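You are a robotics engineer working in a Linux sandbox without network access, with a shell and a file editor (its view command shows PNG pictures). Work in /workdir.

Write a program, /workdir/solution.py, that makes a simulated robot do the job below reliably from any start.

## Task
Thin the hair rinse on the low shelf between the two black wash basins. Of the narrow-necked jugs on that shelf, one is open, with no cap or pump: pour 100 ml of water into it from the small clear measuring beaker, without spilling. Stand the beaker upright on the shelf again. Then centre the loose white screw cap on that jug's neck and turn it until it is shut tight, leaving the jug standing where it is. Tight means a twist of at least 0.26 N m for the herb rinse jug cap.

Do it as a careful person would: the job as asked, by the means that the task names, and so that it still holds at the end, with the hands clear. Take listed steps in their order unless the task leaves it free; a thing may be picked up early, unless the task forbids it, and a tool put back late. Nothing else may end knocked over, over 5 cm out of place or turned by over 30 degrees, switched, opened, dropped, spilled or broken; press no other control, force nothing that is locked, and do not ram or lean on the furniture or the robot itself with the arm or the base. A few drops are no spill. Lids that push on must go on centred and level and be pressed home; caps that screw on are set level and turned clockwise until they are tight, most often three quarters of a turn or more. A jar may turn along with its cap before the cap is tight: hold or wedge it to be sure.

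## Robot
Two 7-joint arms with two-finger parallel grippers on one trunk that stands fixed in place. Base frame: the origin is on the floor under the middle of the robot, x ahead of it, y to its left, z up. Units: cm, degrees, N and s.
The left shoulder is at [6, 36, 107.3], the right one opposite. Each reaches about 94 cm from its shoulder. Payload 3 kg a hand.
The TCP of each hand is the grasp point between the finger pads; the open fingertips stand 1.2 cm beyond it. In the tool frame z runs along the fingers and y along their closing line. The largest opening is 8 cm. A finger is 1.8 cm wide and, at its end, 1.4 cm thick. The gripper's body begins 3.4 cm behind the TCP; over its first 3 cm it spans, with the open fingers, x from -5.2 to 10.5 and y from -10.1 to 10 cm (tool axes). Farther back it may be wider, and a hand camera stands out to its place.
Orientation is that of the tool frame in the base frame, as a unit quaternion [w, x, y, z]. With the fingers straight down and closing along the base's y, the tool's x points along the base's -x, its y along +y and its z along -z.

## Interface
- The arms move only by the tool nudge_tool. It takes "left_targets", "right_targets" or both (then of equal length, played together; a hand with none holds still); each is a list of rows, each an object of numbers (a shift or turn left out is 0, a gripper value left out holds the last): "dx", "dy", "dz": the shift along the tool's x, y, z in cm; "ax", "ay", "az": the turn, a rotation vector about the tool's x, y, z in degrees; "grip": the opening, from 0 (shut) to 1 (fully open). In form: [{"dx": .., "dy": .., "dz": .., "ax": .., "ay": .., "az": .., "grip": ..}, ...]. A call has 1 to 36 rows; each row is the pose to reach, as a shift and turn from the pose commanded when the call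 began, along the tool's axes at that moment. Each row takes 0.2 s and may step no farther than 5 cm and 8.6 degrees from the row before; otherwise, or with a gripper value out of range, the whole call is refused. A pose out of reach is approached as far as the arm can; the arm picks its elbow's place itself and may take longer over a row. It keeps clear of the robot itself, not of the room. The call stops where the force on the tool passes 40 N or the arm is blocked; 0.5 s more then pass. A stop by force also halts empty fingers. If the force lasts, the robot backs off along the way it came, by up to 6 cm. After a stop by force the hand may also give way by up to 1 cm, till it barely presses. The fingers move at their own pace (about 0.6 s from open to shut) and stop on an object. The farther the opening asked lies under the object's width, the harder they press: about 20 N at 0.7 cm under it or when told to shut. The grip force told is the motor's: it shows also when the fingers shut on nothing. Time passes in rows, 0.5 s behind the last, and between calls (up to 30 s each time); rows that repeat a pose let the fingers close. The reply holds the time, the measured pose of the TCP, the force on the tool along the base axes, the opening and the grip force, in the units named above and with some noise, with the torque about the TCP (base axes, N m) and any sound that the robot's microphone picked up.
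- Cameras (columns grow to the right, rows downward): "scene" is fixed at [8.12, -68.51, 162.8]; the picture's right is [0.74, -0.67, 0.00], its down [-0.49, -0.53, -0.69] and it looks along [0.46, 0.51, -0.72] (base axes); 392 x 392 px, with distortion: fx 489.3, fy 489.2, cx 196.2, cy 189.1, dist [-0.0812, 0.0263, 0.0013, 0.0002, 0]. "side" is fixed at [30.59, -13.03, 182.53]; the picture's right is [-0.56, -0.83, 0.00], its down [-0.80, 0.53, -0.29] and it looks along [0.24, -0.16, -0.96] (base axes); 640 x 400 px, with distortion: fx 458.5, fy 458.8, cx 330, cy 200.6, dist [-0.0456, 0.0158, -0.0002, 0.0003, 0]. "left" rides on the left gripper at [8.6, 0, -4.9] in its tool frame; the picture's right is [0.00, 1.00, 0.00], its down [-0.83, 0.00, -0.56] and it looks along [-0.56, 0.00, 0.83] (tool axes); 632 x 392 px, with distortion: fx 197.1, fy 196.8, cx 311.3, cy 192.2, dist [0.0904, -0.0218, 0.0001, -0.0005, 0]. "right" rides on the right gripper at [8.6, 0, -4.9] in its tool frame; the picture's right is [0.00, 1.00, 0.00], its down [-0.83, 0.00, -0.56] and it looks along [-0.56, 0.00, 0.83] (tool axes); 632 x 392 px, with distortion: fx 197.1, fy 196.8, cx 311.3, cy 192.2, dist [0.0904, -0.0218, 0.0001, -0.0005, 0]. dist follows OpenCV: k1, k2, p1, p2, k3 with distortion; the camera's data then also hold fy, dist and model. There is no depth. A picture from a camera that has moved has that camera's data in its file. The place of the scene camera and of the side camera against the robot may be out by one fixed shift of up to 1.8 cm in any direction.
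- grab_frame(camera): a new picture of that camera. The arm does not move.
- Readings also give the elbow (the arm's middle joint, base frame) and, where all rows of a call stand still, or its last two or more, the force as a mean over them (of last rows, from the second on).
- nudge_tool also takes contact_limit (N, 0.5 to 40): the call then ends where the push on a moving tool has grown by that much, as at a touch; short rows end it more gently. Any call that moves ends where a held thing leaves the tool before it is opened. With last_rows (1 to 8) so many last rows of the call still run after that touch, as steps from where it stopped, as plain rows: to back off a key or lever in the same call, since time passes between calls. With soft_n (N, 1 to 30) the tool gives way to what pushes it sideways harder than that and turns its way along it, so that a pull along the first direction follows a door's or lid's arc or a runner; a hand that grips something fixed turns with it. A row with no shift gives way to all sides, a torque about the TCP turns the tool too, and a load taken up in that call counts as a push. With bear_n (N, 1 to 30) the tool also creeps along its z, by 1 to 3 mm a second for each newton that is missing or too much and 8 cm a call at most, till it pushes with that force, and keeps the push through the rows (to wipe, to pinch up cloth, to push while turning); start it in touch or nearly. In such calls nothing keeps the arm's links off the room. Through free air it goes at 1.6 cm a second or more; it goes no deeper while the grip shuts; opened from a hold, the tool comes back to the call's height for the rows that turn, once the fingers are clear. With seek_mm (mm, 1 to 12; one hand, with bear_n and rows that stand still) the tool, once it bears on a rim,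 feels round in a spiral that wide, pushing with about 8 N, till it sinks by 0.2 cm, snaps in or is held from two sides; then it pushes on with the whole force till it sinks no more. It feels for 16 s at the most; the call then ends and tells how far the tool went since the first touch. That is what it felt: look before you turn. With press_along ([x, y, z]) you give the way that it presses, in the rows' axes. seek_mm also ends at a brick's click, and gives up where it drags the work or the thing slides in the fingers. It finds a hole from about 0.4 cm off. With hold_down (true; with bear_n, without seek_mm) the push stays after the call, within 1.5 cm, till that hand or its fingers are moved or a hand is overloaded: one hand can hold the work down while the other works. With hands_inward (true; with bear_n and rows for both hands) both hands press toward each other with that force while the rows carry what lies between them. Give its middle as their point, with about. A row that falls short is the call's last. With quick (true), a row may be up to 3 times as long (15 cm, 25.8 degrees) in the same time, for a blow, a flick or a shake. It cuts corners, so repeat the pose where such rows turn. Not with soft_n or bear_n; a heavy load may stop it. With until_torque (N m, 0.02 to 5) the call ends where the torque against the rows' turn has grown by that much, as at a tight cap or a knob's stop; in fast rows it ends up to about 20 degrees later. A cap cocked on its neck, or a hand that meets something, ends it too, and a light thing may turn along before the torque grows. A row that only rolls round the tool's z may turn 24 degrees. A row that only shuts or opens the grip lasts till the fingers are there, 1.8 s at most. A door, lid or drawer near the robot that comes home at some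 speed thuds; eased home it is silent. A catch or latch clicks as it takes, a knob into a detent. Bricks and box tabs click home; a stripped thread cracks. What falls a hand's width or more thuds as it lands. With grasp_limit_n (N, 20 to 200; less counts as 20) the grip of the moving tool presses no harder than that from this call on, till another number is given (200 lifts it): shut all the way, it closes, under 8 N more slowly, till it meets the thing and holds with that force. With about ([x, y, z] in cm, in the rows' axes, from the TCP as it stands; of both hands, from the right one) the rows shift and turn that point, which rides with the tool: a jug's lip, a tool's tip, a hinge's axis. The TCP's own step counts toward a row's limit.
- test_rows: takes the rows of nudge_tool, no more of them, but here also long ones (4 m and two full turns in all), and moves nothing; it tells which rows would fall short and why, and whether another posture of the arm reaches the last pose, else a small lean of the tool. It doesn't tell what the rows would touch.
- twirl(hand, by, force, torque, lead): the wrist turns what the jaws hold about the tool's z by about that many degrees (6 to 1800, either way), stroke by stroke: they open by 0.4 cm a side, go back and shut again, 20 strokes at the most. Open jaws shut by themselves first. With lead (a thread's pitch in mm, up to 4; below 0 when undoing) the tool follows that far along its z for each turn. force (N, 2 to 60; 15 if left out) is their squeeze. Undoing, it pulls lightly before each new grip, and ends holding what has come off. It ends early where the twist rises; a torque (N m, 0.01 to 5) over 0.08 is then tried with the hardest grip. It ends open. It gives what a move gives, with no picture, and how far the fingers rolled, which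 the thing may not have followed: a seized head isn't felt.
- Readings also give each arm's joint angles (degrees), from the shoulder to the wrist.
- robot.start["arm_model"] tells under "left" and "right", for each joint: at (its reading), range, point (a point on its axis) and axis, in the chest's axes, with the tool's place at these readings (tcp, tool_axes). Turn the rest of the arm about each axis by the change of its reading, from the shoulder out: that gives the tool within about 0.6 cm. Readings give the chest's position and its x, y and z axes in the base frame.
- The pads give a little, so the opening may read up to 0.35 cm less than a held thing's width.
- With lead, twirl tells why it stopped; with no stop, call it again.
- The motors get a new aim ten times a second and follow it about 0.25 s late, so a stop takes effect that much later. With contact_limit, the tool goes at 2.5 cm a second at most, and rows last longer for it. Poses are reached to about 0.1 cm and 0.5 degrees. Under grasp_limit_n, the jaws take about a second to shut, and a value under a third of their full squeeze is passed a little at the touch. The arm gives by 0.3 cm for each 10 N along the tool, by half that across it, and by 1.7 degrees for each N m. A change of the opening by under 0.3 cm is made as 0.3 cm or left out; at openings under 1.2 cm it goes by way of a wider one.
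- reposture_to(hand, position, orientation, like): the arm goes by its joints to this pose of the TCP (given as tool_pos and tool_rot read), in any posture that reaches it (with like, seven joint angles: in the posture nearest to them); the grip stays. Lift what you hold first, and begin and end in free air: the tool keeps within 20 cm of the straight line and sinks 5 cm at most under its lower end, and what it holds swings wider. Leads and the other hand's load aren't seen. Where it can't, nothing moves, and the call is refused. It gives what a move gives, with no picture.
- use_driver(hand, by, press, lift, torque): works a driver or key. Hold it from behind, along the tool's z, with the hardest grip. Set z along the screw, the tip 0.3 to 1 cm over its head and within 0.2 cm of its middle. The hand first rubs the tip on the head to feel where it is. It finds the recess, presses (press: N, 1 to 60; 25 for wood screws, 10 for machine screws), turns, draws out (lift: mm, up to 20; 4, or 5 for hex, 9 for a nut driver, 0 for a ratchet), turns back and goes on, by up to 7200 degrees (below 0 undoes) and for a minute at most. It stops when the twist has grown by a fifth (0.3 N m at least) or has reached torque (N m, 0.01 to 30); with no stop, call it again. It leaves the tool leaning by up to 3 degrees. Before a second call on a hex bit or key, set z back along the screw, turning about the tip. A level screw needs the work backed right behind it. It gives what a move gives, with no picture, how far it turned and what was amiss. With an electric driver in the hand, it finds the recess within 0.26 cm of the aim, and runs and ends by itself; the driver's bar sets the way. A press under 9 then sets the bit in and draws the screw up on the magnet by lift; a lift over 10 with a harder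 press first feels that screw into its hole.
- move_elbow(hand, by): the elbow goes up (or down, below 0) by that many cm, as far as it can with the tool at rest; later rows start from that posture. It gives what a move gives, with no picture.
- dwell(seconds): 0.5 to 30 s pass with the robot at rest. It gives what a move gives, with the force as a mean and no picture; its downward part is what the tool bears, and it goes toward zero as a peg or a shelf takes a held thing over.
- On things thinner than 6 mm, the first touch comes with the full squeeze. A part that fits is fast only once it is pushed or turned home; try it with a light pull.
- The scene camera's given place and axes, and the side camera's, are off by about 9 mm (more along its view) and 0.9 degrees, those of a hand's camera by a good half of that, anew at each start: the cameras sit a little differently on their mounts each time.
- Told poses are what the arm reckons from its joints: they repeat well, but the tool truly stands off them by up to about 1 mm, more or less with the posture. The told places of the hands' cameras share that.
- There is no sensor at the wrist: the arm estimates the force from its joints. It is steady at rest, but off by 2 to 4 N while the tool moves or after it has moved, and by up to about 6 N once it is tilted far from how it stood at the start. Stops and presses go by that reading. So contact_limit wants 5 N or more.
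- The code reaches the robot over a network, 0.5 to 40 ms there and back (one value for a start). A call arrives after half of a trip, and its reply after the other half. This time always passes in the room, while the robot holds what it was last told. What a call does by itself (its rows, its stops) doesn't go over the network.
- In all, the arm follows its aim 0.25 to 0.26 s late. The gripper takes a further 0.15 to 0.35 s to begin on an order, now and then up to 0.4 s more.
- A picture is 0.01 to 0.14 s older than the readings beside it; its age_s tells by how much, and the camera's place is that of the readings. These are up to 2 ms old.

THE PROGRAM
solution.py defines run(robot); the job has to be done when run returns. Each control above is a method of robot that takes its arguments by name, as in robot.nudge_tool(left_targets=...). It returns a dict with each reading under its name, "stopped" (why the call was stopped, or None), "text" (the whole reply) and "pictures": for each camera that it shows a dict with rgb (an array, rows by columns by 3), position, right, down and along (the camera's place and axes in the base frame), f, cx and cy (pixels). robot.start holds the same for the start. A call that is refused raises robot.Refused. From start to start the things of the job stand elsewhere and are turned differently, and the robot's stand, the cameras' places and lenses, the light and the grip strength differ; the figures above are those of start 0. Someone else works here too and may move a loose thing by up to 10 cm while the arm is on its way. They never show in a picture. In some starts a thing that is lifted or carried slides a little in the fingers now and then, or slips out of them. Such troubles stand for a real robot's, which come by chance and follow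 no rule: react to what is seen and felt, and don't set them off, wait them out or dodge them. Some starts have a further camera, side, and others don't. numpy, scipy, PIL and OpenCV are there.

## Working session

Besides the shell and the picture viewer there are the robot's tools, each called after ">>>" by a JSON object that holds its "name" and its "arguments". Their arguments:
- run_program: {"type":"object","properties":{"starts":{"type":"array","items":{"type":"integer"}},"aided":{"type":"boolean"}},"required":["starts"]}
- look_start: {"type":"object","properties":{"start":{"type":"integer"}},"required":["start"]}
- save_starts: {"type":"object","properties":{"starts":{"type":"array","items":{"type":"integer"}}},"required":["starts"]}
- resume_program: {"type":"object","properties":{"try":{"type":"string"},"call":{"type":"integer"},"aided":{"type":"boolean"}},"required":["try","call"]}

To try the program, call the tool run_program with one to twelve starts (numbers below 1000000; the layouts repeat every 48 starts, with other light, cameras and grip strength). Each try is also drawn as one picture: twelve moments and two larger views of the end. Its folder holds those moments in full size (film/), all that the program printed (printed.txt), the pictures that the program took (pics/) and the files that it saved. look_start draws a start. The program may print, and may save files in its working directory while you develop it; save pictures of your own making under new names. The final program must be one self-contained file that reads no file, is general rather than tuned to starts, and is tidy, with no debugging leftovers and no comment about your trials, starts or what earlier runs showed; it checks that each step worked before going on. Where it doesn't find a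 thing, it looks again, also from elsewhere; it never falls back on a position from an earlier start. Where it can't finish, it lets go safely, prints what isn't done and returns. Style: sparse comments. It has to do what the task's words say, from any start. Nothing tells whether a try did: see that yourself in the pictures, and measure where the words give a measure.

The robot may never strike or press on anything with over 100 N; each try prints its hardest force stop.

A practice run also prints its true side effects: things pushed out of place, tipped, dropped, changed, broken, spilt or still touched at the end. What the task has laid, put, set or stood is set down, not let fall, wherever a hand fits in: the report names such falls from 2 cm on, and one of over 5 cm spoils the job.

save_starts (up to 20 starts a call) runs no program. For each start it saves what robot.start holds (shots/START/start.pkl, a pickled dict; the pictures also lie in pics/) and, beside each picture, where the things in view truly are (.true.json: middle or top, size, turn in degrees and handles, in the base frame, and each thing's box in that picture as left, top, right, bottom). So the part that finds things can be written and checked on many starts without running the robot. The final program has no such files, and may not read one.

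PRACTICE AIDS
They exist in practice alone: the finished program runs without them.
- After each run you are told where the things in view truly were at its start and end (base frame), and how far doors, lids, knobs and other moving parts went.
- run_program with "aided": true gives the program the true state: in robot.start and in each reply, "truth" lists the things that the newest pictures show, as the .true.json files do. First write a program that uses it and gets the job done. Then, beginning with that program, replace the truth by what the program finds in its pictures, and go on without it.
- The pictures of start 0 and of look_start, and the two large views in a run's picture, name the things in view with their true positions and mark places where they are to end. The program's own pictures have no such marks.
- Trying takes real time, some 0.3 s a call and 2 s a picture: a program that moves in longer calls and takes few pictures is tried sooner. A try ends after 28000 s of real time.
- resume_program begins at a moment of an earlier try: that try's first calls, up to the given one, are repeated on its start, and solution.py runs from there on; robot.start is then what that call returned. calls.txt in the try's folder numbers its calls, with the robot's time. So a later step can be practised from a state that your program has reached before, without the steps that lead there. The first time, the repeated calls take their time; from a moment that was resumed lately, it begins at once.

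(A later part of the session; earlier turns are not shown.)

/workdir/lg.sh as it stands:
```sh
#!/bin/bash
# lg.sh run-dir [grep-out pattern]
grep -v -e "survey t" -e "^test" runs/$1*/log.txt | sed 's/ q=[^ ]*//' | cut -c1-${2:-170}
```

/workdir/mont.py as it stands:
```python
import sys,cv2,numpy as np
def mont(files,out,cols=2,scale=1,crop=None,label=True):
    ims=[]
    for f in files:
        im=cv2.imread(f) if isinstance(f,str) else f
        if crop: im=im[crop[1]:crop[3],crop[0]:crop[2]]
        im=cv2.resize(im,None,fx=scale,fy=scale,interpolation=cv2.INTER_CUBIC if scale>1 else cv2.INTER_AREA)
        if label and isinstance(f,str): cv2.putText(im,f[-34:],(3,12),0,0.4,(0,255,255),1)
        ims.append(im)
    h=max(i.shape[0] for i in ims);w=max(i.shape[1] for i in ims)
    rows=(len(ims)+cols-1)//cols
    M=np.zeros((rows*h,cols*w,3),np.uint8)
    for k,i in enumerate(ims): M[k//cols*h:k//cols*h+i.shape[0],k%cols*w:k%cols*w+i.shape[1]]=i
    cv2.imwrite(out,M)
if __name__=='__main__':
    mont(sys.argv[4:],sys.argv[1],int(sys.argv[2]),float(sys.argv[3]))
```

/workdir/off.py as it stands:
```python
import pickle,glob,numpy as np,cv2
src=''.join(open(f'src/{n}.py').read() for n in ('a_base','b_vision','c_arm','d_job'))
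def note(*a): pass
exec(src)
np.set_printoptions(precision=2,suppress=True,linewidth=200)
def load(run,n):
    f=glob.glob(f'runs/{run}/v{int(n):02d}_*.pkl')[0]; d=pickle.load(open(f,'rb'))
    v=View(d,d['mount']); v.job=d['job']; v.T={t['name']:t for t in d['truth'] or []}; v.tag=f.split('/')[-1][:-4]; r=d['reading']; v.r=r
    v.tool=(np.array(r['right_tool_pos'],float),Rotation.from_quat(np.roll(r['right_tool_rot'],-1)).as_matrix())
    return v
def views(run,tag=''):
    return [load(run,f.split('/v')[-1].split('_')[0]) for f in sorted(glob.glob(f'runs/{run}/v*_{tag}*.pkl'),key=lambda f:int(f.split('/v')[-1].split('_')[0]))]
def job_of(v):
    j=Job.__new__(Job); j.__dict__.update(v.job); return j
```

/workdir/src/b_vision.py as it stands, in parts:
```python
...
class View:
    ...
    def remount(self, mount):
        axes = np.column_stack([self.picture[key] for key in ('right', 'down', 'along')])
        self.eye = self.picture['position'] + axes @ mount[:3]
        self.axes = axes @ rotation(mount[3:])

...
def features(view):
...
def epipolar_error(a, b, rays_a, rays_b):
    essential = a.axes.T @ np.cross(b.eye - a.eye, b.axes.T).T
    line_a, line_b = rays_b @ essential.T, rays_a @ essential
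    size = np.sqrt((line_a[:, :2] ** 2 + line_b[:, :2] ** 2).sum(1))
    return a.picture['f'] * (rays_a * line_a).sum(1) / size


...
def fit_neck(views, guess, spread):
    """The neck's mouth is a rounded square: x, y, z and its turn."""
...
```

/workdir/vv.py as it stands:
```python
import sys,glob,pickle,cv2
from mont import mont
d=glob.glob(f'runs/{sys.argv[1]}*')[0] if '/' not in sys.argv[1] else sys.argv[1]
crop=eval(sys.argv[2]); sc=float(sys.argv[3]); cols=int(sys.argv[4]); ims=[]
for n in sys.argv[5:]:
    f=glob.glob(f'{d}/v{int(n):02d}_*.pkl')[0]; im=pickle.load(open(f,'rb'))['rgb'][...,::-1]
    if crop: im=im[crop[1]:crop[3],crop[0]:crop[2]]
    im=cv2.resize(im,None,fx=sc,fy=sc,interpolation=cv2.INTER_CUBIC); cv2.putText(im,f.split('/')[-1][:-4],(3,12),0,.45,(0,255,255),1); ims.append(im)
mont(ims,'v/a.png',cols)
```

>>> {"name": "run_program", "arguments": {"starts": [74,75,76,77,78,79,80,81,82,83]}}

```text
start 74: the program ran to its end; ended at 227 s after 164 calls; force stops 0; side effects: none; picture: runs/023_start74/film.png
truly, at the start (base frame, cm): measuring beaker middle [63.2, -14.9, 70.5], turned 116.0 degrees; herb rinse jug middle [77.4, -30.8, 78.9], turned -94.0 degrees; shampoo shelf top [73.0, -27.0, 65.5], turned -90.0 degrees; shampoo pump middle [80.2, -6.2, 100.0], slid to -0.0 (shut 0.0, open 1.8); yellow scrub sponge middle [85.5, -27.8, 124.8]; left bowl tap knob middle [77.5, 12.2, 93.0], turned to 0.0 degrees (shut 0.0, open 90.0); blue shampoo jug cap middle [77.5, -42.4, 91.7], turned -94.0 degrees
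truly, at the end (base frame, cm): measuring beaker middle [63.1, -12.7, 70.5], turned 116.0 degrees; herb rinse jug middle [77.5, -30.3, 78.9], turned -109.0 degrees; shampoo shelf top [73.0, -27.0, 65.5], turned -90.0 degrees; herb rinse jug cap middle [77.6, -30.3, 91.7], turned 39.0 degrees; detangler jug cap middle [77.5, -18.8, 91.7], turned -98.0 degrees; blue shampoo jug cap middle [77.5, -42.4, 91.7], turned -94.0 degrees; shampoo pump middle [80.2, -6.2, 100.0], slid to -0.0 (shut 0.0, open 1.8); detangler jug middle [77.4, -18.9, 78.9], turned -98.0 degrees; blue shampoo jug middle [77.4, -42.5, 78.9], turned -94.0 degrees; frosted mixing jar middle [63.8, -46.5, 76.5], turned -90.0 degrees; yellow scrub sponge middle [85.5, -27.8, 124.8]; shampoo pump jug middle [81.8, -5.0, 81.1], turned -52.0 degrees; drain hair strainer middle [62.3, -3.7, 67.2], turned -90.0 degrees
truly, parts that move: shampoo pump slides from 0 (shut) to 18 (open) mm: -0 at the start, -0 to -0 on the way, -0 at the end; left bowl tap knob turns from 0 (shut) to 90 (open) degrees: 0 at the start, 0 to 0 on the way, 0 at the end
Poured 103 ml.
The cap is tight.

start 75: the program ran to its end; ended at 229 s after 164 calls; force stops 0; side effects: none; picture: runs/023_start75/film.png
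truly, at the start (base frame, cm): measuring beaker middle [59.1, -25.5, 70.5], turned 45.0 degrees; herb rinse jug middle [72.4, -35.8, 78.9], turned -94.0 degrees; shampoo shelf top [68.0, -32.0, 65.5], turned -90.0 degrees; shampoo pump middle [75.2, -11.2, 100.0], slid to -0.0 (shut 0.0, open 1.8); yellow scrub sponge middle [80.5, -32.8, 124.8]; blue shampoo jug cap middle [72.5, -47.4, 91.7], turned -94.0 degrees; left bowl tap knob middle [72.5, 7.2, 93.0], turned to 0.0 degrees (shut 0.0, open 90.0); detangler jug cap middle [72.5, -23.8, 91.7], turned -98.0 degrees
truly, at the end (base frame, cm): measuring beaker middle [58.0, -17.8, 70.5], turned 65.0 degrees; herb rinse jug middle [72.8, -36.0, 78.9], turned -109.0 degrees; shampoo shelf top [68.0, -32.0, 65.5], turned -90.0 degrees; herb rinse jug cap middle [72.9, -36.0, 91.7], turned 40.0 degrees; blue shampoo jug cap middle [72.5, -47.4, 91.7], turned -94.0 degrees; detangler jug cap middle [72.5, -23.8, 91.7], turned -98.0 degrees; shampoo pump middle [75.2, -11.2, 100.0], slid to -0.0 (shut 0.0, open 1.8); detangler jug middle [72.4, -23.9, 78.9], turned -98.0 degrees; blue shampoo jug middle [72.4, -47.5, 78.9], turned -94.0 degrees; frosted mixing jar middle [58.8, -51.5, 76.5], turned -90.0 degrees; yellow scrub sponge middle [80.5, -32.8, 124.8]; shampoo pump jug middle [76.8, -10.0, 81.1], turned -52.0 degrees; drain hair strainer middle [57.3, -8.7, 67.2], turned -90.0 degrees
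truly, parts that move: shampoo pump slides from 0 (shut) to 18 (open) mm: -0 at the start, -0 to -0 on the way, -0 at the end; left bowl tap knob turns from 0 (shut) to 90 (open) degrees: 0 at the start, 0 to 0 on the way, 0 at the end
Poured 98 ml.
The cap is tight.

start 76: the program ran to its end; ended at 227 s after 164 calls; force stops 0; side effects: none; picture: runs/023_start76/film.png
truly, at the start (base frame, cm): measuring beaker middle [58.5, -12.9, 70.5], turned 85.0 degrees; herb rinse jug middle [72.4, -30.8, 78.9], turned -94.0 degrees; shampoo shelf top [68.0, -27.0, 65.5], turned -90.0 degrees; shampoo pump middle [75.2, -6.2, 100.0], slid to -0.0 (shut 0.0, open 1.8); left bowl tap knob middle [72.5, 12.2, 93.0], turned to 0.0 degrees (shut 0.0, open 90.0); detangler jug cap middle [72.5, -18.8, 91.7], turned -98.0 degrees; yellow scrub sponge middle [80.5, -27.8, 124.8]; blue shampoo jug cap middle [72.5, -42.4, 91.7], turned -94.0 degrees; shampoo pump jug middle [76.8, -4.9, 81.1], turned -52.0 degrees
truly, at the end (base frame, cm): measuring beaker middle [58.2, -12.6, 70.5], turned 79.0 degrees; herb rinse jug middle [72.5, -30.7, 78.9], turned -107.0 degrees; shampoo shelf top [68.0, -27.0, 65.5], turned -90.0 degrees; herb rinse jug cap middle [72.6, -30.6, 91.7], turned 56.0 degrees; blue shampoo jug cap middle [72.5, -42.4, 91.7], turned -94.0 degrees; detangler jug cap middle [72.5, -18.8, 91.7], turned -98.0 degrees; shampoo pump middle [75.2, -6.2, 100.0], slid to -0.0 (shut 0.0, open 1.8); detangler jug middle [72.4, -18.9, 78.9], turned -98.0 degrees; blue shampoo jug middle [72.4, -42.5, 78.9], turned -94.0 degrees; frosted mixing jar middle [58.8, -46.5, 76.5], turned -90.0 degrees; yellow scrub sponge middle [80.5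, -27.8, 124.8]; shampoo pump jug middle [76.8, -4.9, 81.1], turned -52.0 degrees; drain hair strainer middle [57.3, -3.7, 67.2], turned -90.0 degrees
truly, parts that move: shampoo pump slides from 0 (shut) to 18 (open) mm: -0 at the start, -0 to -0 on the way, -0 at the end; left bowl tap knob turns from 0 (shut) to 90 (open) degrees: 0 at the start, 0 to 0 on the way, 0 at the end
Poured 97 ml.
The cap is tight.

start 77: the program ran to its end; ended at 221 s after 163 calls; force stops 0; side effects: none; picture: runs/023_start77/film.png
truly, at the start (base frame, cm): measuring beaker middle [59.7, -20.9, 70.5], turned 133.0 degrees; herb rinse jug middle [72.4, -30.8, 78.9], turned -94.0 degrees; shampoo shelf top [68.0, -27.0, 65.5], turned -90.0 degrees; shampoo pump middle [75.2, -6.2, 100.0], slid to -0.0 (shut 0.0, open 1.8); left bowl tap knob middle [72.5, 12.2, 93.0], turned to 0.0 degrees (shut 0.0, open 90.0); detangler jug cap middle [72.5, -18.8, 91.7], turned -98.0 degrees; yellow scrub sponge middle [80.5, -27.8, 124.8]; blue shampoo jug cap middle [72.5, -42.4, 91.7], turned -94.0 degrees
truly, at the end (base frame, cm): measuring beaker middle [58.1, -12.7, 70.5], turned 153.0 degrees; herb rinse jug middle [72.8, -30.7, 78.9], turned -98.0 degrees; shampoo shelf top [68.0, -27.0, 65.5], turned -90.0 degrees; herb rinse jug cap middle [72.9, -30.7, 91.7], turned 51.0 degrees; blue shampoo jug cap middle [72.5, -42.4, 91.7], turned -94.0 degrees; detangler jug cap middle [72.5, -18.8, 91.7], turned -98.0 degrees; shampoo pump middle [75.2, -6.2, 100.0], slid to -0.0 (shut 0.0, open 1.8); detangler jug middle [72.4, -18.9, 78.9], turned -98.0 degrees; blue shampoo jug middle [72.4, -42.5, 78.9], turned -94.0 degrees; frosted mixing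 jar middle [58.8, -46.5, 76.5], turned -90.0 degrees; yellow scrub sponge middle [80.5, -27.8, 124.8]; shampoo pump jug middle [76.8, -5.0, 81.1], turned -52.0 degrees; drain hair strainer middle [57.3, -3.7, 67.2], turned -90.0 degrees
truly, parts that move: shampoo pump slides from 0 (shut) to 18 (open) mm: -0 at the start, -0 to -0 on the way, -0 at the end; left bowl tap knob turns from 0 (shut) to 90 (open) degrees: 0 at the start, 0 to 0 on the way, 0 at the end
Poured 101 ml.
The cap is tight.

start 78: the program ran to its end; ended at 313 s after 210 calls; force stops 6, the hardest at 40 N; side effects: none; picture: runs/023_start78/film.png
truly, at the start (base frame, cm): measuring beaker middle [56.8, -14.1, 70.5], turned 12.0 degrees; herb rinse jug middle [72.4, -30.8, 78.9], turned -94.0 degrees; shampoo shelf top [68.0, -27.0, 65.5], turned -90.0 degrees; shampoo pump middle [75.2, -6.2, 100.0], slid to -0.0 (shut 0.0, open 1.8); yellow scrub sponge middle [80.5, -27.8, 124.8]; left bowl tap knob middle [72.5, 12.2, 93.0], turned to 0.0 degrees (shut 0.0, open 90.0); detangler jug cap middle [72.5, -18.8, 91.7], turned -98.0 degrees; blue shampoo jug cap middle [72.5, -42.4, 91.7], turned -94.0 degrees
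truly, at the end (base frame, cm): measuring beaker middle [58.0, -12.7, 70.5], turned 24.0 degrees; herb rinse jug middle [72.4, -30.8, 78.9], turned -94.0 degrees; shampoo shelf top [68.0, -27.0, 65.5], turned -90.0 degrees; blue shampoo jug cap middle [72.5, -42.4, 91.7], turned -94.0 degrees; detangler jug cap middle [72.5, -18.8, 91.7], turned -98.0 degrees; shampoo pump middle [75.2, -6.2, 100.0], slid to -0.0 (shut 0.0, open 1.8); detangler jug middle [72.4, -18.9, 78.9], turned -98.0 degrees; blue shampoo jug middle [72.4, -42.5, 78.9], turned -94.0 degrees; frosted mixing jar middle [58.8, -46.5, 76.5], turned -90.0 degrees; yellow scrub sponge middle [80.5, -27.8, 124.8]; herb rinse jug cap middle [58.4, -28.3, 66.4], turned -91.0 degrees; shampoo pump jug middle [76.8, -5.0, 81.1], turned -52.0 degrees; drain hair strainer middle [57.3, -3.7, 67.2], turned -90.0 degrees
truly, parts that move: shampoo pump slides from 0 (shut) to 18 (open) mm: -0 at the start, -0 to -0 on the way, -0 at the end; left bowl tap knob turns from 0 (shut) to 90 (open) degrees: 0 at the start, 0 to 0 on the way, 0 at the end
Poured 101 ml.
Stopped: the cap is not on the neck.
Not done: screw the cap on.

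start 79: the program ran to its end; ended at 225 s after 162 calls; force stops 0; side effects: none; picture: runs/023_start79/film.png
truly, at the start (base frame, cm): measuring beaker middle [59.2, -13.6, 70.5], turned -16.0 degrees; herb rinse jug middle [72.4, -30.8, 78.9], turned -94.0 degrees; shampoo shelf top [68.0, -27.0, 65.5], turned -90.0 degrees; shampoo pump middle [75.2, -6.2, 100.0], slid to -0.0 (shut 0.0, open 1.8); left bowl tap knob middle [72.5, 12.2, 93.0], turned to 0.0 degrees (shut 0.0, open 90.0); detangler jug cap middle [72.5, -18.8, 91.7], turned -98.0 degrees; yellow scrub sponge middle [80.5, -27.8, 124.8]; blue shampoo jug cap middle [72.5, -42.4, 91.7], turned -94.0 degrees
truly, at the end (base frame, cm): measuring beaker middle [58.2, -12.8, 70.5], turned -16.0 degrees; herb rinse jug middle [72.7, -31.0, 78.9], turned -106.0 degrees; shampoo shelf top [68.0, -27.0, 65.5], turned -90.0 degrees; herb rinse jug cap middle [72.8, -30.9, 91.7], turned 53.0 degrees; blue shampoo jug cap middle [72.5, -42.4, 91.7], turned -94.0 degrees; detangler jug cap middle [72.5, -18.8, 91.7], turned -98.0 degrees; shampoo pump middle [75.2, -6.2, 100.0], slid to -0.0 (shut 0.0, open 1.8); detangler jug middle [72.4, -18.9, 78.9], turned -98.0 degrees; blue shampoo jug middle [72.4, -42.5, 78.9], turned -94.0 degrees; frosted mixing jar middle [58.8, -46.5, 76.5], turned -90.0 degrees; yellow scrub sponge middle [80.5, -27.8, 124.8]; shampoo pump jug middle [76.8, -5.0, 81.1], turned -52.0 degrees; drain hair strainer middle [57.3, -3.7, 67.2], turned -90.0 degrees
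truly, parts that move: shampoo pump slides from 0 (shut) to 18 (open) mm: -0 at the start, -0 to -0 on the way, -0 at the end; left bowl tap knob turns from 0 (shut) to 90 (open) degrees: 0 at the start, 0 to 0 on the way, 0 at the end
Poured 100 ml.
The cap is tight.

start 80: the program ran to its end; ended at 224 s after 161 calls; force stops 0; side effects: none; picture: runs/023_start80/film.png
truly, at the start (base frame, cm): measuring beaker middle [55.4, -15.8, 70.5], turned -112.0 degrees; herb rinse jug middle [67.4, -31.6, 78.9], turned -94.0 degrees; shampoo shelf top [63.0, -27.0, 65.5], turned -90.0 degrees; shampoo pump middle [70.2, -7.0, 100.0], slid to -0.0 (shut 0.0, open 1.8); yellow scrub sponge middle [75.5, -27.8, 124.8]; blue shampoo jug cap middle [67.5, -43.2, 91.7], turned -94.0 degrees; detangler jug cap middle [67.5, -19.6, 91.7], turned -98.0 degrees; left bowl tap knob middle [67.5, 12.2, 93.0], turned to 0.0 degrees (shut 0.0, open 90.0); frosted mixing jar middle [53.8, -47.3, 76.5], turned -90.0 degrees; blue shampoo jug middle [67.4, -43.3, 78.9], turned -94.0 degrees; right spray hose middle [58.1, -73.5, 80.7]
truly, at the end (base frame, cm): measuring beaker middle [53.3, -13.6, 70.5], turned -122.0 degrees; herb rinse jug middle [67.5, -31.4, 78.9], turned -94.0 degrees; shampoo shelf top [63.0, -27.0, 65.5], turned -90.0 degrees; herb rinse jug cap middle [67.6, -31.3, 91.7], turned 55.0 degrees; detangler jug cap middle [67.5, -19.6, 91.7], turned -98.0 degrees; blue shampoo jug cap middle [67.5, -43.2, 91.7], turned -94.0 degrees; shampoo pump middle [70.2, -7.0, 100.0], slid to -0.0 (shut 0.0, open 1.8); detangler jug middle [67.4, -19.7, 78.9], turned -98.0 degrees; blue shampoo jug middle [67.4, -43.3, 78.9], turned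 -94.0 degrees; frosted mixing jar middle [53.8, -47.3, 76.5], turned -90.0 degrees; yellow scrub sponge middle [75.5, -27.8, 124.8]; shampoo pump jug middle [71.8, -5.7, 81.1], turned -52.0 degrees; left bowl tap knob middle [67.5, 12.2, 93.0], turned to 0.0 degrees (shut 0.0, open 90.0); drain hair strainer middle [52.3, -4.5, 67.2], turned -90.0 degrees
truly, parts that move: shampoo pump slides from 0 (shut) to 18 (open) mm: -0 at the start, -0 to -0 on the way, -0 at the end; left bowl tap knob turns from 0 (shut) to 90 (open) degrees: 0 at the start, 0 to 0 on the way, 0 at the end
Poured 101 ml.
The cap is tight.

start 81: the program ran to its end; ended at 223 s after 164 calls; force stops 0; side effects: none; picture: runs/023_start81/film.png
truly, at the start (base frame, cm): measuring beaker middle [57.9, -15.2, 70.5], turned -134.0 degrees; herb rinse jug middle [72.4, -30.8, 78.9], turned -94.0 degrees; shampoo shelf top [68.0, -27.0, 65.5], turned -90.0 degrees; shampoo pump middle [75.2, -6.2, 100.0], slid to -0.0 (shut 0.0, open 1.8); blue shampoo jug cap middle [72.5, -42.4, 91.7], turned -94.0 degrees; yellow scrub sponge middle [80.5, -27.8, 124.8]; left bowl tap knob middle [72.5, 12.2, 93.0], turned to 0.0 degrees (shut 0.0, open 90.0); detangler jug cap middle [72.5, -18.8, 91.7], turned -98.0 degrees; frosted mixing jar middle [58.8, -46.5, 76.5], turned -90.0 degrees
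truly, at the end (base frame, cm): measuring beaker middle [57.7, -13.8, 70.5], turned -140.0 degrees; herb rinse jug middle [72.7, -30.7, 78.9], turned -114.0 degrees; shampoo shelf top [68.0, -27.0, 65.5], turned -90.0 degrees; herb rinse jug cap middle [72.8, -30.7, 91.7], turned 73.0 degrees; blue shampoo jug cap middle [72.5, -42.4, 91.7], turned -94.0 degrees; detangler jug cap middle [72.5, -18.8, 91.7], turned -98.0 degrees; shampoo pump middle [75.2, -6.2, 100.0], slid to -0.0 (shut 0.0, open 1.8); detangler jug middle [72.4, -18.9, 78.9], turned -98.0 degrees; blue shampoo jug middle [72.4, -42.5, 78.9], turned -94.0 degrees; frosted mixing jar middle [58.8, -46.5, 76.5], turned -90.0 degrees; yellow scrub sponge middle [80.5, -27.8, 124.8]; shampoo pump jug middle [76.8, -4.9, 81.1], turned -52.0 degrees; drain hair strainer middle [57.3, -3.7, 67.2], turned -90.0 degrees
truly, parts that move: shampoo pump slides from 0 (shut) to 18 (open) mm: -0 at the start, -0 to -0 on the way, -0 at the end; left bowl tap knob turns from 0 (shut) to 90 (open) degrees: 0 at the start, 0 to 0 on the way, 0 at the end
Poured 104 ml.
The cap is tight.

start 82: the program ran to its end; ended at 222 s after 160 calls; force stops 0; side effects: none; picture: runs/023_start82/film.png
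truly, at the start (base frame, cm): measuring beaker middle [57.9, -19.6, 70.5], turned -115.0 degrees; herb rinse jug middle [72.4, -30.8, 78.9], turned -94.0 degrees; shampoo shelf top [68.0, -27.0, 65.5], turned -90.0 degrees; shampoo pump middle [75.2, -6.2, 100.0], slid to -0.0 (shut 0.0, open 1.8); yellow scrub sponge middle [80.5, -27.8, 124.8]; left bowl tap knob middle [72.5, 12.2, 93.0], turned to 0.0 degrees (shut 0.0, open 90.0); blue shampoo jug cap middle [72.5, -42.4, 91.7], turned -94.0 degrees; detangler jug cap middle [72.5, -18.8, 91.7], turned -98.0 degrees
truly, at the end (base frame, cm): measuring beaker middle [57.9, -12.7, 70.5], turned -106.0 degrees; herb rinse jug middle [72.7, -30.6, 78.9], turned -98.0 degrees; shampoo shelf top [68.0, -27.0, 65.5], turned -90.0 degrees; herb rinse jug cap middle [72.8, -30.5, 91.7], turned 51.0 degrees; detangler jug cap middle [72.5, -18.8, 91.7], turned -98.0 degrees; blue shampoo jug cap middle [72.5, -42.4, 91.7], turned -94.0 degrees; shampoo pump middle [75.2, -6.2, 100.0], slid to -0.0 (shut 0.0, open 1.8); detangler jug middle [72.4, -18.9, 78.9], turned -98.0 degrees; blue shampoo jug middle [72.4, -42.5, 78.9], turned -94.0 degrees; frosted mixing jar middle [58.8, -46.5, 76.5], turned -90.0 degrees; yellow scrub sponge middle [80.5, -27.8, 124.8]; shampoo pump jug middle [76.8, -5.0, 81.1], turned -52.0 degrees; drain hair strainer middle [57.3, -3.7, 67.2], turned -90.0 degrees
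truly, parts that move: shampoo pump slides from 0 (shut) to 18 (open) mm: -0 at the start, -0 to -0 on the way, -0 at the end; left bowl tap knob turns from 0 (shut) to 90 (open) degrees: 0 at the start, 0 to 0 on the way, 0 at the end
Poured 98 ml.
The cap is tight.

start 83: the program ran to its end; ended at 219 s after 163 calls; force stops 0; side effects: none; picture: runs/023_start83/film.png
truly, at the start (base frame, cm): measuring beaker middle [65.2, -18.2, 70.5], turned 101.0 degrees; herb rinse jug middle [77.4, -30.8, 78.9], turned -94.0 degrees; shampoo shelf top [73.0, -27.0, 65.5], turned -90.0 degrees; shampoo pump middle [80.2, -6.2, 100.0], slid to -0.0 (shut 0.0, open 1.8); left bowl tap knob middle [77.5, 12.2, 93.0], turned to 0.0 degrees (shut 0.0, open 90.0); yellow scrub sponge middle [85.5, -27.8, 124.8]
truly, at the end (base frame, cm): measuring beaker middle [63.0, -12.6, 70.5], turned 101.0 degrees; herb rinse jug middle [77.6, -30.5, 78.9], turned -99.0 degrees; shampoo shelf top [73.0, -27.0, 65.5], turned -90.0 degrees; herb rinse jug cap middle [77.7, -30.5, 91.7], turned 49.0 degrees; detangler jug cap middle [77.5, -18.8, 91.7], turned -98.0 degrees; blue shampoo jug cap middle [77.5, -42.4, 91.7], turned -94.0 degrees; shampoo pump middle [80.2, -6.2, 100.0], slid to -0.0 (shut 0.0, open 1.8); detangler jug middle [77.4, -18.9, 78.9], turned -98.0 degrees; blue shampoo jug middle [77.4, -42.5, 78.9], turned -94.0 degrees; frosted mixing jar middle [63.8, -46.5, 76.5], turned -90.0 degrees; yellow scrub sponge middle [85.5, -27.8, 124.8]; shampoo pump jug middle [81.8, -4.9, 81.1], turned -52.0 degrees; drain hair strainer middle [62.3, -3.7, 67.2], turned -90.0 degrees
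truly, parts that move: shampoo pump slides from 0 (shut) to 18 (open) mm: -0 at the start, -0 to -0 on the way, -0 at the end; left bowl tap knob turns from 0 (shut) to 90 (open) degrees: 0 at the start, 0 to 0 on the way, 0 at the end
Poured 104 ml.
The cap is tight.
```

```bash
cd /workdir && python summ.py 023 | cut -c1-250; ./lg.sh 023_start78 230 | sed -n '/POURED/,$p' | head -40; tail -8 runs/023_start78/log.txt | cut -c1-200
```

```text
023_start74 g42 slide 0.1 -0.1 s0.78 | d-0.02 | P103.1/150 | cap 0.3 -1.0 2 s0.78 seat [0.03,0.71,0.26] | st63 56 M0.06 s | final [0.43,0.45,1.01]
023_start75 g23 slide -0.1 -0.1 s0.71 | d-0.04 | P98.1/132 | cap 0.2 -0.5 2 s0.99 seat [0.03,0.77,1.36] | st63 62 M0.58 N | final [0.42,0.46,1.02] | MOVE withdraw run [0.55,0.58] []
023_start76 g41 slide 0.2 0.2 s0.62 | d0.14 | P97.2/132 | cap -0.0 -0.3 1 s0.94 seat [0.11,0.62,0.77] | st63 54 M0.14 s | final [0.27,0.37,0.88]
023_start77 g40 slide -0.1 -0.1 s0.69 | d0.02 | P101.1/134 | cap -0.2 -0.6 2 s1.00 seat [0.03,0.78,1.50] | st63 47 M0.01 s | final [0.50,0.42,0.66]
023_start78 g43 slide 0.1 0.1 s0.70 | d-0.00 | P100.9/146 | MOVE move take_cap [0.05,0.26] ['stops so far: 2, the hardest at 40 N'] | MOVE search take_cap [0.15,0.34] ['stops so far: 2, the hardest at 40 N'] | MOVE move take_cap [0.11,0.26] ['stops s
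023_start79 g22 slide -2.0 0.1 s0.87 | d0.01 | P100.3/145 | cap 0.1 -0.5 2 s1.01 seat [0.05,0.73,0.62] | st63 62 M0.59 N | final [0.33,0.40,0.78] | MOVE withdraw run [0.67,0.65] []
023_start80 g40 slide -0.1 -0.1 s0.57 | d0.03 | P100.7/140 | cap -0.1 -0.5 1 s1.00 seat [0.05,0.69,0.65] | st63 44 M0.28 s | final [0.21,0.41,0.41]
023_start81 g44 slide 1.8 0.6 s0.34 | d-0.78 | P103.6/133 | cap -0.1 -0.5 2 s0.83 seat [0.03,0.77,1.12] | st63 60 M0.01 s | final [0.43,0.38,1.33]
023_start82 g33 slide -0.1 -0.1 s0.74 | d0.02 | P98.2/146 | cap 0.1 -0.6 2 s1.00 seat [0.00,0.78,0.84] | st63 55 M0.05 s | final [0.43,0.44,1.38]
023_start83 g44 slide -0.1 0.2 s0.69 | d-0.03 | P103.5/135 | cap 0.2 -0.7 2 s0.87 seat [0.05,0.84,0.67] | st63 46 M0.09 s | final [0.34,0.54,0.97]
POURED 100.95 of 146.17
  [30 take_cap t=137.0 w=8.01 g=0.0 
cap [58.00,-29.12,66.95] 0.94
cap plan 1.36 [0, 0.7]
  [31 take_cap t=143.1 w=8.01 g=0.0 
cap [58.10,-29.15,66.95] 0.72
  MOVE move take_cap [0.05,0.26] ['stops so far: 2, the hardest at 40 N']
  MOVE search take_cap [0.15,0.34] ['stops so far: 2, the hardest at 40 N']
  [32 take_cap t=156.1 w=6.69 g=0.0 
cap [58.10,-28.42,66.95] 0.92
cap plan 1.50 [0, 0]
  MOVE move take_cap [0.11,0.26] ['stops so far: 2, the hardest at 40 N']
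  [33 take_cap t=161.8 w=6.69 g=0.1 
cap [58.21,-28.44,66.95] 0.75
  MOVE take_cap close_jug [0.10,0.20] ['stops so far: 2, the hardest at 40 N']
  [34 take_cap t=167.2 w=4.14 g=42.6 
  MOVE move take_cap [0.06,0.23] ['stops so far: 2, the hardest at 40 N']
  MOVE move seat_cap [0.08,0.41] ['stops so far: 2, the hardest at 40 N']
  [35 seat_cap t=177.8 w=4.14 g=41.9 
held cap [0.14,0.04,-0.52,0.34] 1.05
neck check [-0.03,-0.02,0.00,-3.30] 0.71
  MOVE move seat_cap [0.15,0.20] ['stops so far: 2, the hardest at 40 N']
  [36 seat_cap t=185.1 w=4.14 g=41.9 
held cap [0.26,0.01,-0.61,1.43] 1.09
  MOVE move seat_cap [0.08,0.23] ['stops so far: 2, the hardest at 40 N']
  MOVE seat_cap close_jug [2.09,0.12] ['stops so far: 2, the hardest at 40 N', "stopped in row 5 (right hand): the force on the tool changed by as much as was asked; the commanded pose now lies on the row's line, as far along as t
  [37 seat_cap t=188.6 w=4.14 g=42.0 
held cap [0.25,0.01,-0.58,1.36] 1.01
seat [0.05,2.07,0.18]
  MOVE move seat_cap [0.14,0.48] ['stops so far: 2, the hardest at 40 N']
  MOVE move seat_cap [0.14,0.30] ['stops so far: 2, the hardest at 40 N']
  [38 seat_cap t=196.1 w=4.14 g=42.4 
held cap [0.16,0.05,-0.48,0.45] 1.04
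neck check [-0.04,0.00,0.00,-3.47] 0.76
  MOVE move seat_cap [0.05,0.21] ['stops so far: 2, the hardest at 40 N']
  [39 seat_cap t=203.5 w=4.14 g=42.1 
held cap [0.27,0.03,-0.58,1.50] 1.07
  MOVE move seat_cap [0.07,0.31] ['stops so far: 2, the hardest at 40 N']
  MOVE seat_cap close_jug [2.11,0.30] ['stops so far: 2, the hardest at 40 N', "stopped in row 4 (right hand): the force on the tool changed by as much as was asked; the commanded pose now lies on the row's line, as far along as t
  [40 seat_cap t=207.1 w=4.14 g=41.8 
  MOVE seat_cap close_jug [0.05,0.28] ['stops so far: 6, the hardest at 40 N']
  [50 seat_cap t=302.2 w=5.24 g=0.0 q=[-14,32,20,99,-14,52,-42]] 
held cap [-1.35,0.02,0.24,4.52] 0.47
seat [0.06,0.01,0.00]
  MOVE move turn_cap [0.07,0.35] ['stops so far: 6, the hardest at 40 N']
  MOVE move turn_cap [0.07,0.28] ['stops so far: 6, the hardest at 40 N']
  MOVE withdraw run [0.10,0.16] ['stops so far: 6, the hardest at 40 N']
  [51 withdraw t=313.0 w=8.01 g=0.0 q=[-18,0,24,126,0,53,-50]] 
```

```bash
cd /workdir && head -16 runs/023_start78/log.txt | grep -v survey; ./lg.sh 023_start78 130 | sed -n '/\[40 seat/,$p' | grep -v "MOVE move" | sed 's/stops so far//' | head -40; for d in runs/023*; do echo $d $(grep -m1 "^neck " $d/log.txt) $(grep -m1 "^mount" $d/log.txt); done; grep ^track runs/023_start81/log.txt | cut -c7- | tr '\n' ' '; python vv.py 023_start78 "(150,90,470,392)" 1.4 3 31 34 36 37 49 50
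```

```text
row [70.25,-31.50,92.20] 0.89
mount [0.54,1.15,0.63,-0.54,-0.10,-0.26]
neck [72.54,-30.83,91.95,-4.02] 0.81
jar [-13.64,-15.64,-4.80]
beaker [56.79,-14.12,75.10] 0.80 0.35
cap [58.03,-29.08,66.95] 0.89
  [9 take_beaker t=47.1 w=8.01 g=0.1 q=[51,-9,-28,150,-94,44,-49]] 
  [40 seat_cap t=207.1 w=4.14 g=41.8 
held cap [0.28,-0.02,-0.57,1.55] 1.04
seat [0.08,2.09,0.24]
  MOVE return_cap close_jug [0.59,0.28] [': 2, the hardest at 40 N', "stopped in row 22 (right hand): the force on the
  MOVE search take_cap [0.06,0.11] [': 2, the hardest at 40 N']
  [41 take_cap t=229.1 w=8.01 g=0.1 
cap [58.09,-28.47,66.95] 0.93
cap plan 1.50 [0, 0]
  [42 take_cap t=235.0 w=8.01 g=0.2 
cap [58.21,-28.45,66.95] 0.75
  MOVE take_cap close_jug [0.14,0.28] [': 2, the hardest at 40 N']
  MOVE search take_cap [0.09,0.41] [': 4, the hardest at 40 N']
  [43 take_cap t=248.0 w=5.66 g=0.1 
cap [58.17,-28.43,66.95] 0.95
cap plan 1.50 [0, 0]
  [44 take_cap t=254.4 w=5.66 g=0.0 
cap [58.32,-28.45,66.95] 0.73
  MOVE take_cap close_jug [0.12,0.23] [': 4, the hardest at 40 N']
  MOVE search take_cap [0.06,0.23] [': 5, the hardest at 40 N']
  [45 take_cap t=268.1 w=7.98 g=0.1 
cap [58.30,-28.47,66.95] 0.94
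cap plan 1.50 [0, 0]
  [46 take_cap t=273.9 w=7.98 g=0.1 
cap [58.44,-28.48,66.95] 0.74
  MOVE take_cap close_jug [0.09,0.28] [': 5, the hardest at 40 N']
  [47 take_cap t=278.7 w=5.21 g=0.0 
  [48 seat_cap t=289.3 w=5.24 g=0.0 
held cap [-0.01,-0.16,-0.28,15.38] 0.34
neck check [-0.02,-0.01,0.00,-1.47] 0.77
  [49 seat_cap t=296.7 w=5.24 g=0.1 
held cap [-0.87,-0.21,0.26,-3.63] 0.28
  MOVE seat_cap close_jug [0.05,0.28] [': 6, the hardest at 40 N']
  [50 seat_cap t=302.2 w=5.24 g=0.0 
held cap [-1.35,0.02,0.24,4.52] 0.47
seat [0.06,0.01,0.00]
  MOVE withdraw run [0.10,0.16] [': 6, the hardest at 40 N']
  [51 withdraw t=313.0 w=8.01 g=0.0 
runs/023_start74 neck [77.53,-30.68,92.20,-7.01] 0.83 mount [0.18,-0.12,-0.12,-0.12,0.53,0.12]
runs/023_start75 neck [72.45,-35.76,92.15,-4.99] 0.83 mount [0.04,0.01,-1.45,-0.07,-0.19,-0.27]
runs/023_start76 neck [72.42,-30.74,92.18,-4.79] 0.84 mount [-0.09,0.00,-0.89,0.02,-0.06,-0.50]
runs/023_start77 neck [72.47,-30.69,92.20,-5.62] 0.87 mount [0.20,-0.05,-0.62,0.05,0.49,-0.18]
runs/023_start78 neck [72.54,-30.83,91.95,-4.02] 0.81 mount [0.54,1.15,0.63,-0.54,-0.10,-0.26]
runs/023_start79 neck [72.41,-30.73,92.19,-6.59] 0.85 mount [0.18,-0.31,-1.17,-0.44,-0.15,0.31]
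runs/023_start80 neck [67.52,-31.41,92.16,-5.16] 0.84 mount [-0.43,-0.15,0.25,-0.17,0.21,-0.10]
runs/023_start81 neck [72.38,-30.77,92.20,-4.57] 0.73 mount [0.07,-0.02,-0.66,-0.26,0.28,-0.17]
runs/023_start82 neck [72.47,-30.63,92.20,-4.53] 0.87 mount [-0.05,0.24,1.13,-0.14,-0.03,-0.14]
runs/023_start83 neck [77.51,-30.91,92.14,-5.05] 0.86 mount [0.48,0.14,0.62,-0.35,-0.21,-0.32]
[-0.06,0.00] 1.22 [0.12,0.00] 0.68 [0.18,0.00] 0.70 [0.00,0.24] 0.60 [0.06,0.24] 0.67 [0.12,0.00] 0.62 [0.00,0.48] 0.58 [0.12,0.32] 0.62 [0.12,0.32] 0.58 [0.18,0.24] 0.59 [0.30,-0.08] 0.58 [0.66,0.56] 0.50 [0.90,0.00] 0.54 [1.26,0.48] 0.34 [1.80,0.48] 0.35 
```

View /workdir/v/a.png

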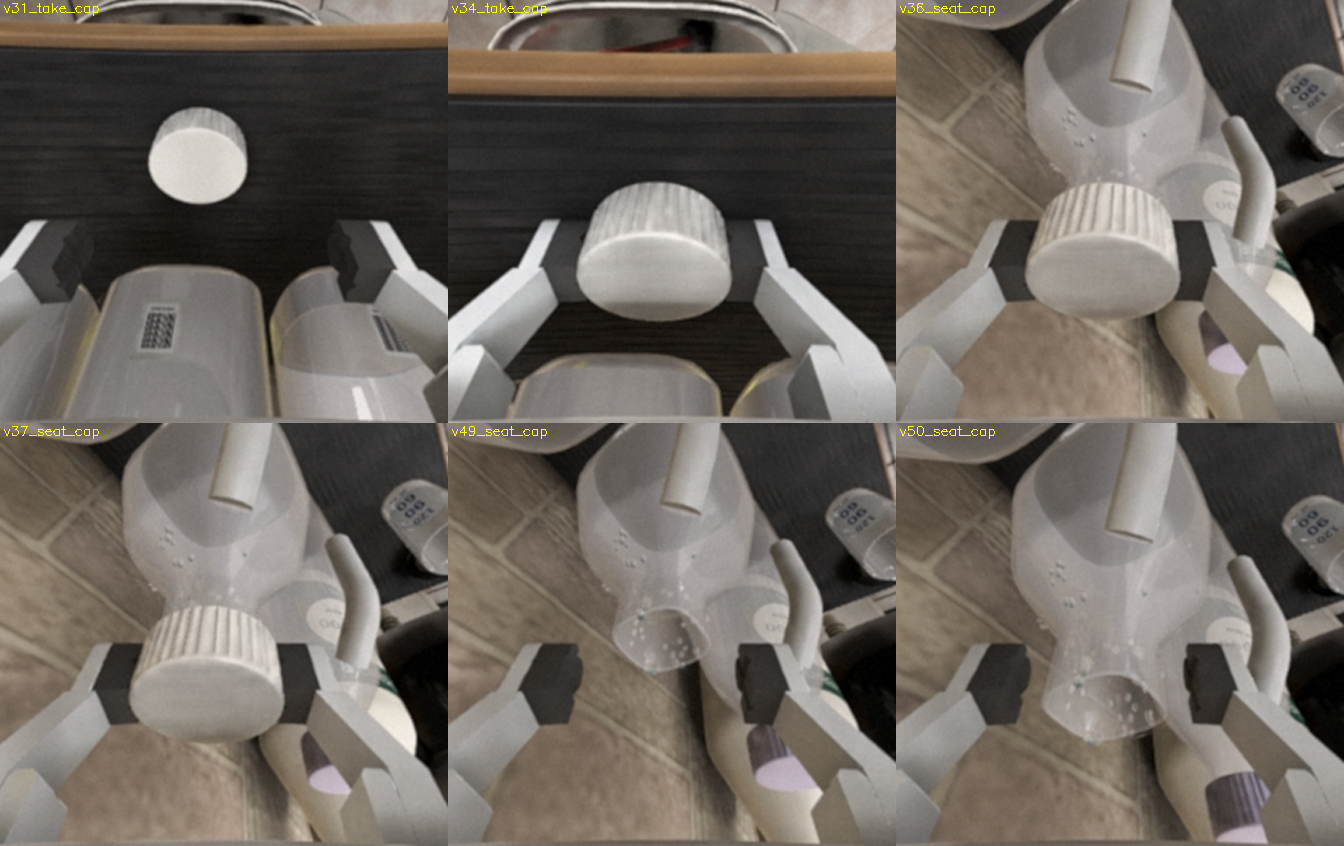

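```bash
cd /workdir && cat > t20.py <<'E'
from off import *
import sys,json,os
def matches(run):
    f=f'cache/{run}.pkl'; V=views(run,'survey')[:9]
    if not os.path.exists(f):
        F=[features(v) for v in V]; M=[]
        for i,j in itertools.combinations(range(9),2):
            (ra,ca),(rb,cb)=F[i],F[j]; like=ca@cb.T; m=like.argmax(1); s2,s1=np.partition(like,-2,axis=1)[:,-2:].T
            sure=(1-s1<.64*(1-s2))&(like.argmax(0)[m]==np.arange(len(m))); M.append((i,j,ra[sure],rb[m[sure]]))
        pickle.dump(M,open(f,'wb'))
    return V,pickle.load(open(f,'rb'))
def solve(V,M,sched):
    mount=np.zeros(6)
    for gate,scale in sched:
        for v in V: v.remount(mount)
        if gate:
            P=[]
            for i,j,ra,rb in M:
                a,b=V[i],V[j]
                if np.linalg.norm(a.eye-b.eye)<3: continue
                k=(abs(epipolar_error(a,b,ra,rb))<gate)&(np.linalg.norm(ra-rb,axis=1)>.02)
                if k.sum()>8: P.append((a,b,ra[k],rb[k]))
        def err(m):
            for v in V: v.remount(m)
            return np.concatenate([epipolar_error(*p) for p in P]+[m/2])
        mount=least_squares(err,mount,loss='cauchy',f_scale=scale).x
    return mount,(abs(err(mount))<1).sum()
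if __name__=='__main__':
  os.makedirs('cache',exist_ok=True)
  runs=sorted(d[5:] for d in glob.glob('runs/02[013]*'))[int(sys.argv[1])::2]
  for run in runs:
    V,M=matches(run); j=views(run,'take_beaker')[0].job; out=[]
    for sched in (((8,2),(0,.5)),((16,3),(5,1),(2.5,.5))):
        m,n=solve(V,M,sched); f,s=fit_neck([V[2],V[6]],np.r_[j['neck'],j['neck_turn']],(.2,.2,.2,3))
        out.append(f'{m} {n} {f[:3]}')
    print(run,*out,flush=True)
E
export OMP_NUM_THREADS=1; (python t20.py 0 > o1.txt &  python t20.py 1 > o2.txt; wait); sort o1.txt o2.txt | tr -s ' '
```

```text
020_start0 [ 0.15 -0.32 0.86 0.21 -0.21 0.38] 4320 [ 66.67 -30.68 92.14] [ 0.15 -0.32 0.86 0.21 -0.22 0.38] 4320 [ 66.67 -30.68 92.14]
020_start11 [ 0.36 0.22 -0.5 0.53 -0.34 0.08] 5384 [ 72.46 -30.69 92.2 ] [ 0.36 0.22 -0.5 0.53 -0.34 0.09] 5385 [ 72.46 -30.69 92.21]
020_start12 [-0.07 -0.11 0.7 0.07 0.34 -0.11] 4529 [ 72.41 -30.72 92.25] [-0.07 -0.11 0.71 0.07 0.35 -0.11] 4528 [ 72.41 -30.72 92.25]
020_start13 [ 0.36 -0.41 0.36 -0.17 -0.28 -0.26] 6347 [ 72.5 -30.66 92.27] [ 0.37 -0.41 0.36 -0.17 -0.28 -0.26] 6348 [ 72.5 -30.66 92.27]
020_start2 [ 0.84 -0.46 0.09 -0.14 0.02 0.7 ] 5890 [ 70.96 -35.69 92.22] [ 0.85 -0.46 0.09 -0.14 0.02 0.71] 6020 [ 70.96 -35.69 92.22]
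020_start3 [ 0.15 0.31 0.36 -0.34 0.54 0.05] 6328 [ 66.2 -30.69 92.13] [ 0.16 0.31 0.36 -0.34 0.53 0.05] 6330 [ 66.21 -30.69 92.12]
020_start5 [ 0.63 0.25 -0.27 0.08 0.43 0.27] 3744 [ 71.26 -35.7 92.18] [ 0.63 0.25 -0.27 0.08 0.43 0.26] 3788 [ 71.26 -35.7 92.19]
020_start7 [ 0.12 0.17 -0.05 -0.37 0.32 0.16] 4632 [ 66.35 -30.66 92.34] [ 0.13 0.17 -0.05 -0.37 0.31 0.16] 4629 [ 66.35 -30.66 92.34]
020_start8 [-0.56 -0.47 -0.33 -0.39 0. 0.34] 5089 [ 62.43 -30.7 92.12] [-0.56 -0.47 -0.33 -0.39 0.01 0.34] 5089 [ 62.43 -30.7 92.11]
020_start9 [-0.65 -0.22 -1.05 -0.04 -0.06 0.04] 4941 [ 66.17 -30.8 92.09] [-0.65 -0.22 -1.05 -0.04 -0.07 0.03] 4997 [ 66.17 -30.8 92.08]
021_start14 [-0. -0.71 -0.07 -0.4 0.14 0.09] 5825 [ 77.39 -30.63 92.03] [-0. -0.71 -0.07 -0.4 0.14 0.09] 5826 [ 77.39 -30.63 92.04]
021_start16 [-0.76 0.4 -0.61 -0.43 0.34 0.22] 2710 [ 72.44 -35.64 92.14] [-0.76 0.4 -0.61 -0.43 0.34 0.22] 2712 [ 72.44 -35.64 92.13]
021_start17 [ 0.41 -0.28 1.15 0.16 -0. -0.05] 5136 [ 67.47 -35.65 92.12] [ 0.41 -0.28 1.15 0.16 -0.01 -0.05] 5140 [ 67.47 -35.65 92.13]
021_start18 [ 0. -0.37 0.09 -0.45 -0.04 0.06] 6081 [ 72.47 -30.71 92.23] [ 0. -0.38 0.09 -0.45 -0.04 0.06] 6081 [ 72.46 -30.72 92.23]
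021_start19 [ 0.22 -0.15 0.97 -0.13 0.25 -0.2 ] 5674 [ 72.45 -30.74 92.37] [ 0.22 -0.15 0.97 -0.13 0.25 -0.2 ] 5667 [ 72.45 -30.74 92.37]
021_start20 [-0.25 0.1 0.08 -0.03 0.48 0.09] 4070 [ 72.47 -30.72 92.24] [-0.26 0.1 0.08 -0.03 0.49 0.09] 4073 [ 72.47 -30.72 92.24]
021_start21 [-0.28 0.1 -0.15 -0.14 -0.19 -0.05] 6112 [ 77.44 -30.8 92.22] [-0.28 0.1 -0.15 -0.14 -0.19 -0.05] 6112 [ 77.44 -30.8 92.22]
021_start22 [ 0.12 -0.56 0.17 0.21 -0.35 0.06] 5014 [ 71.07 -30.7 92.28] [ 0.13 -0.56 0.17 0.2 -0.36 0.06] 5014 [ 71.07 -30.69 92.28]
021_start23 [ 0.1 0.11 0.09 0.24 -0.15 0.05] 5517 [ 75.95 -30.62 92.19] [ 0.1 0.11 0.09 0.24 -0.16 0.04] 5514 [ 75.96 -30.62 92.18]
021_start25 [-0.2 -0.33 0.55 0.39 -0.16 -0.28] 6022 [ 75.93 -30.67 92.16] [-0.2 -0.33 0.55 0.39 -0.15 -0.28] 6021 [ 75.93 -30.67 92.15]
023_start74 [ 0.18 -0.12 -0.12 -0.12 0.53 0.12] 5420 [ 77.53 -30.68 92.21] [ 0.19 -0.12 -0.12 -0.12 0.52 0.12] 5421 [ 77.53 -30.68 92.2 ]
023_start75 [ 0.04 0.01 -1.45 -0.07 -0.19 -0.27] 4641 [ 72.45 -35.76 92.15] [ 0.05 0.01 -1.45 -0.07 -0.19 -0.27] 4636 [ 72.45 -35.77 92.14]
023_start76 [-0.09 0. -0.89 0.02 -0.06 -0.5 ] 5857 [ 72.41 -30.74 92.18] [-0.09 0. -0.89 0.02 -0.06 -0.49] 5856 [ 72.41 -30.74 92.18]
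023_start77 [ 0.2 -0.05 -0.62 0.05 0.49 -0.18] 3812 [ 72.47 -30.7 92.19] [ 0.21 -0.05 -0.62 0.04 0.49 -0.18] 3815 [ 72.47 -30.69 92.19]
023_start78 [ 0.54 1.15 0.63 -0.54 -0.1 -0.26] 4319 [ 72.54 -30.83 91.95] [ 0.54 1.15 0.63 -0.54 -0.1 -0.26] 4383 [ 72.53 -30.83 91.97]
023_start79 [ 0.18 -0.31 -1.17 -0.44 -0.15 0.31] 5686 [ 72.41 -30.73 92.19] [ 0.18 -0.31 -1.18 -0.44 -0.16 0.31] 5686 [ 72.41 -30.73 92.19]
023_start80 [-0.43 -0.15 0.25 -0.17 0.21 -0.1 ] 4723 [ 67.52 -31.41 92.16] [-0.43 -0.15 0.25 -0.16 0.21 -0.1 ] 4729 [ 67.52 -31.41 92.15]
023_start81 [ 0.07 -0.02 -0.66 -0.26 0.28 -0.17] 5101 [ 72.38 -30.77 92.21] [ 0.08 -0.02 -0.66 -0.26 0.27 -0.17] 5101 [ 72.38 -30.77 92.21]
023_start82 [-0.05 0.24 1.13 -0.14 -0.03 -0.14] 5181 [ 72.47 -30.63 92.19] [-0.05 0.24 1.13 -0.14 -0.02 -0.14] 5181 [ 72.47 -30.63 92.19]
023_start83 [ 0.48 0.14 0.62 -0.35 -0.21 -0.32] 5991 [ 77.51 -30.91 92.14] [ 0.48 0.14 0.62 -0.35 -0.21 -0.32] 5993 [ 77.51 -30.91 92.14]
```

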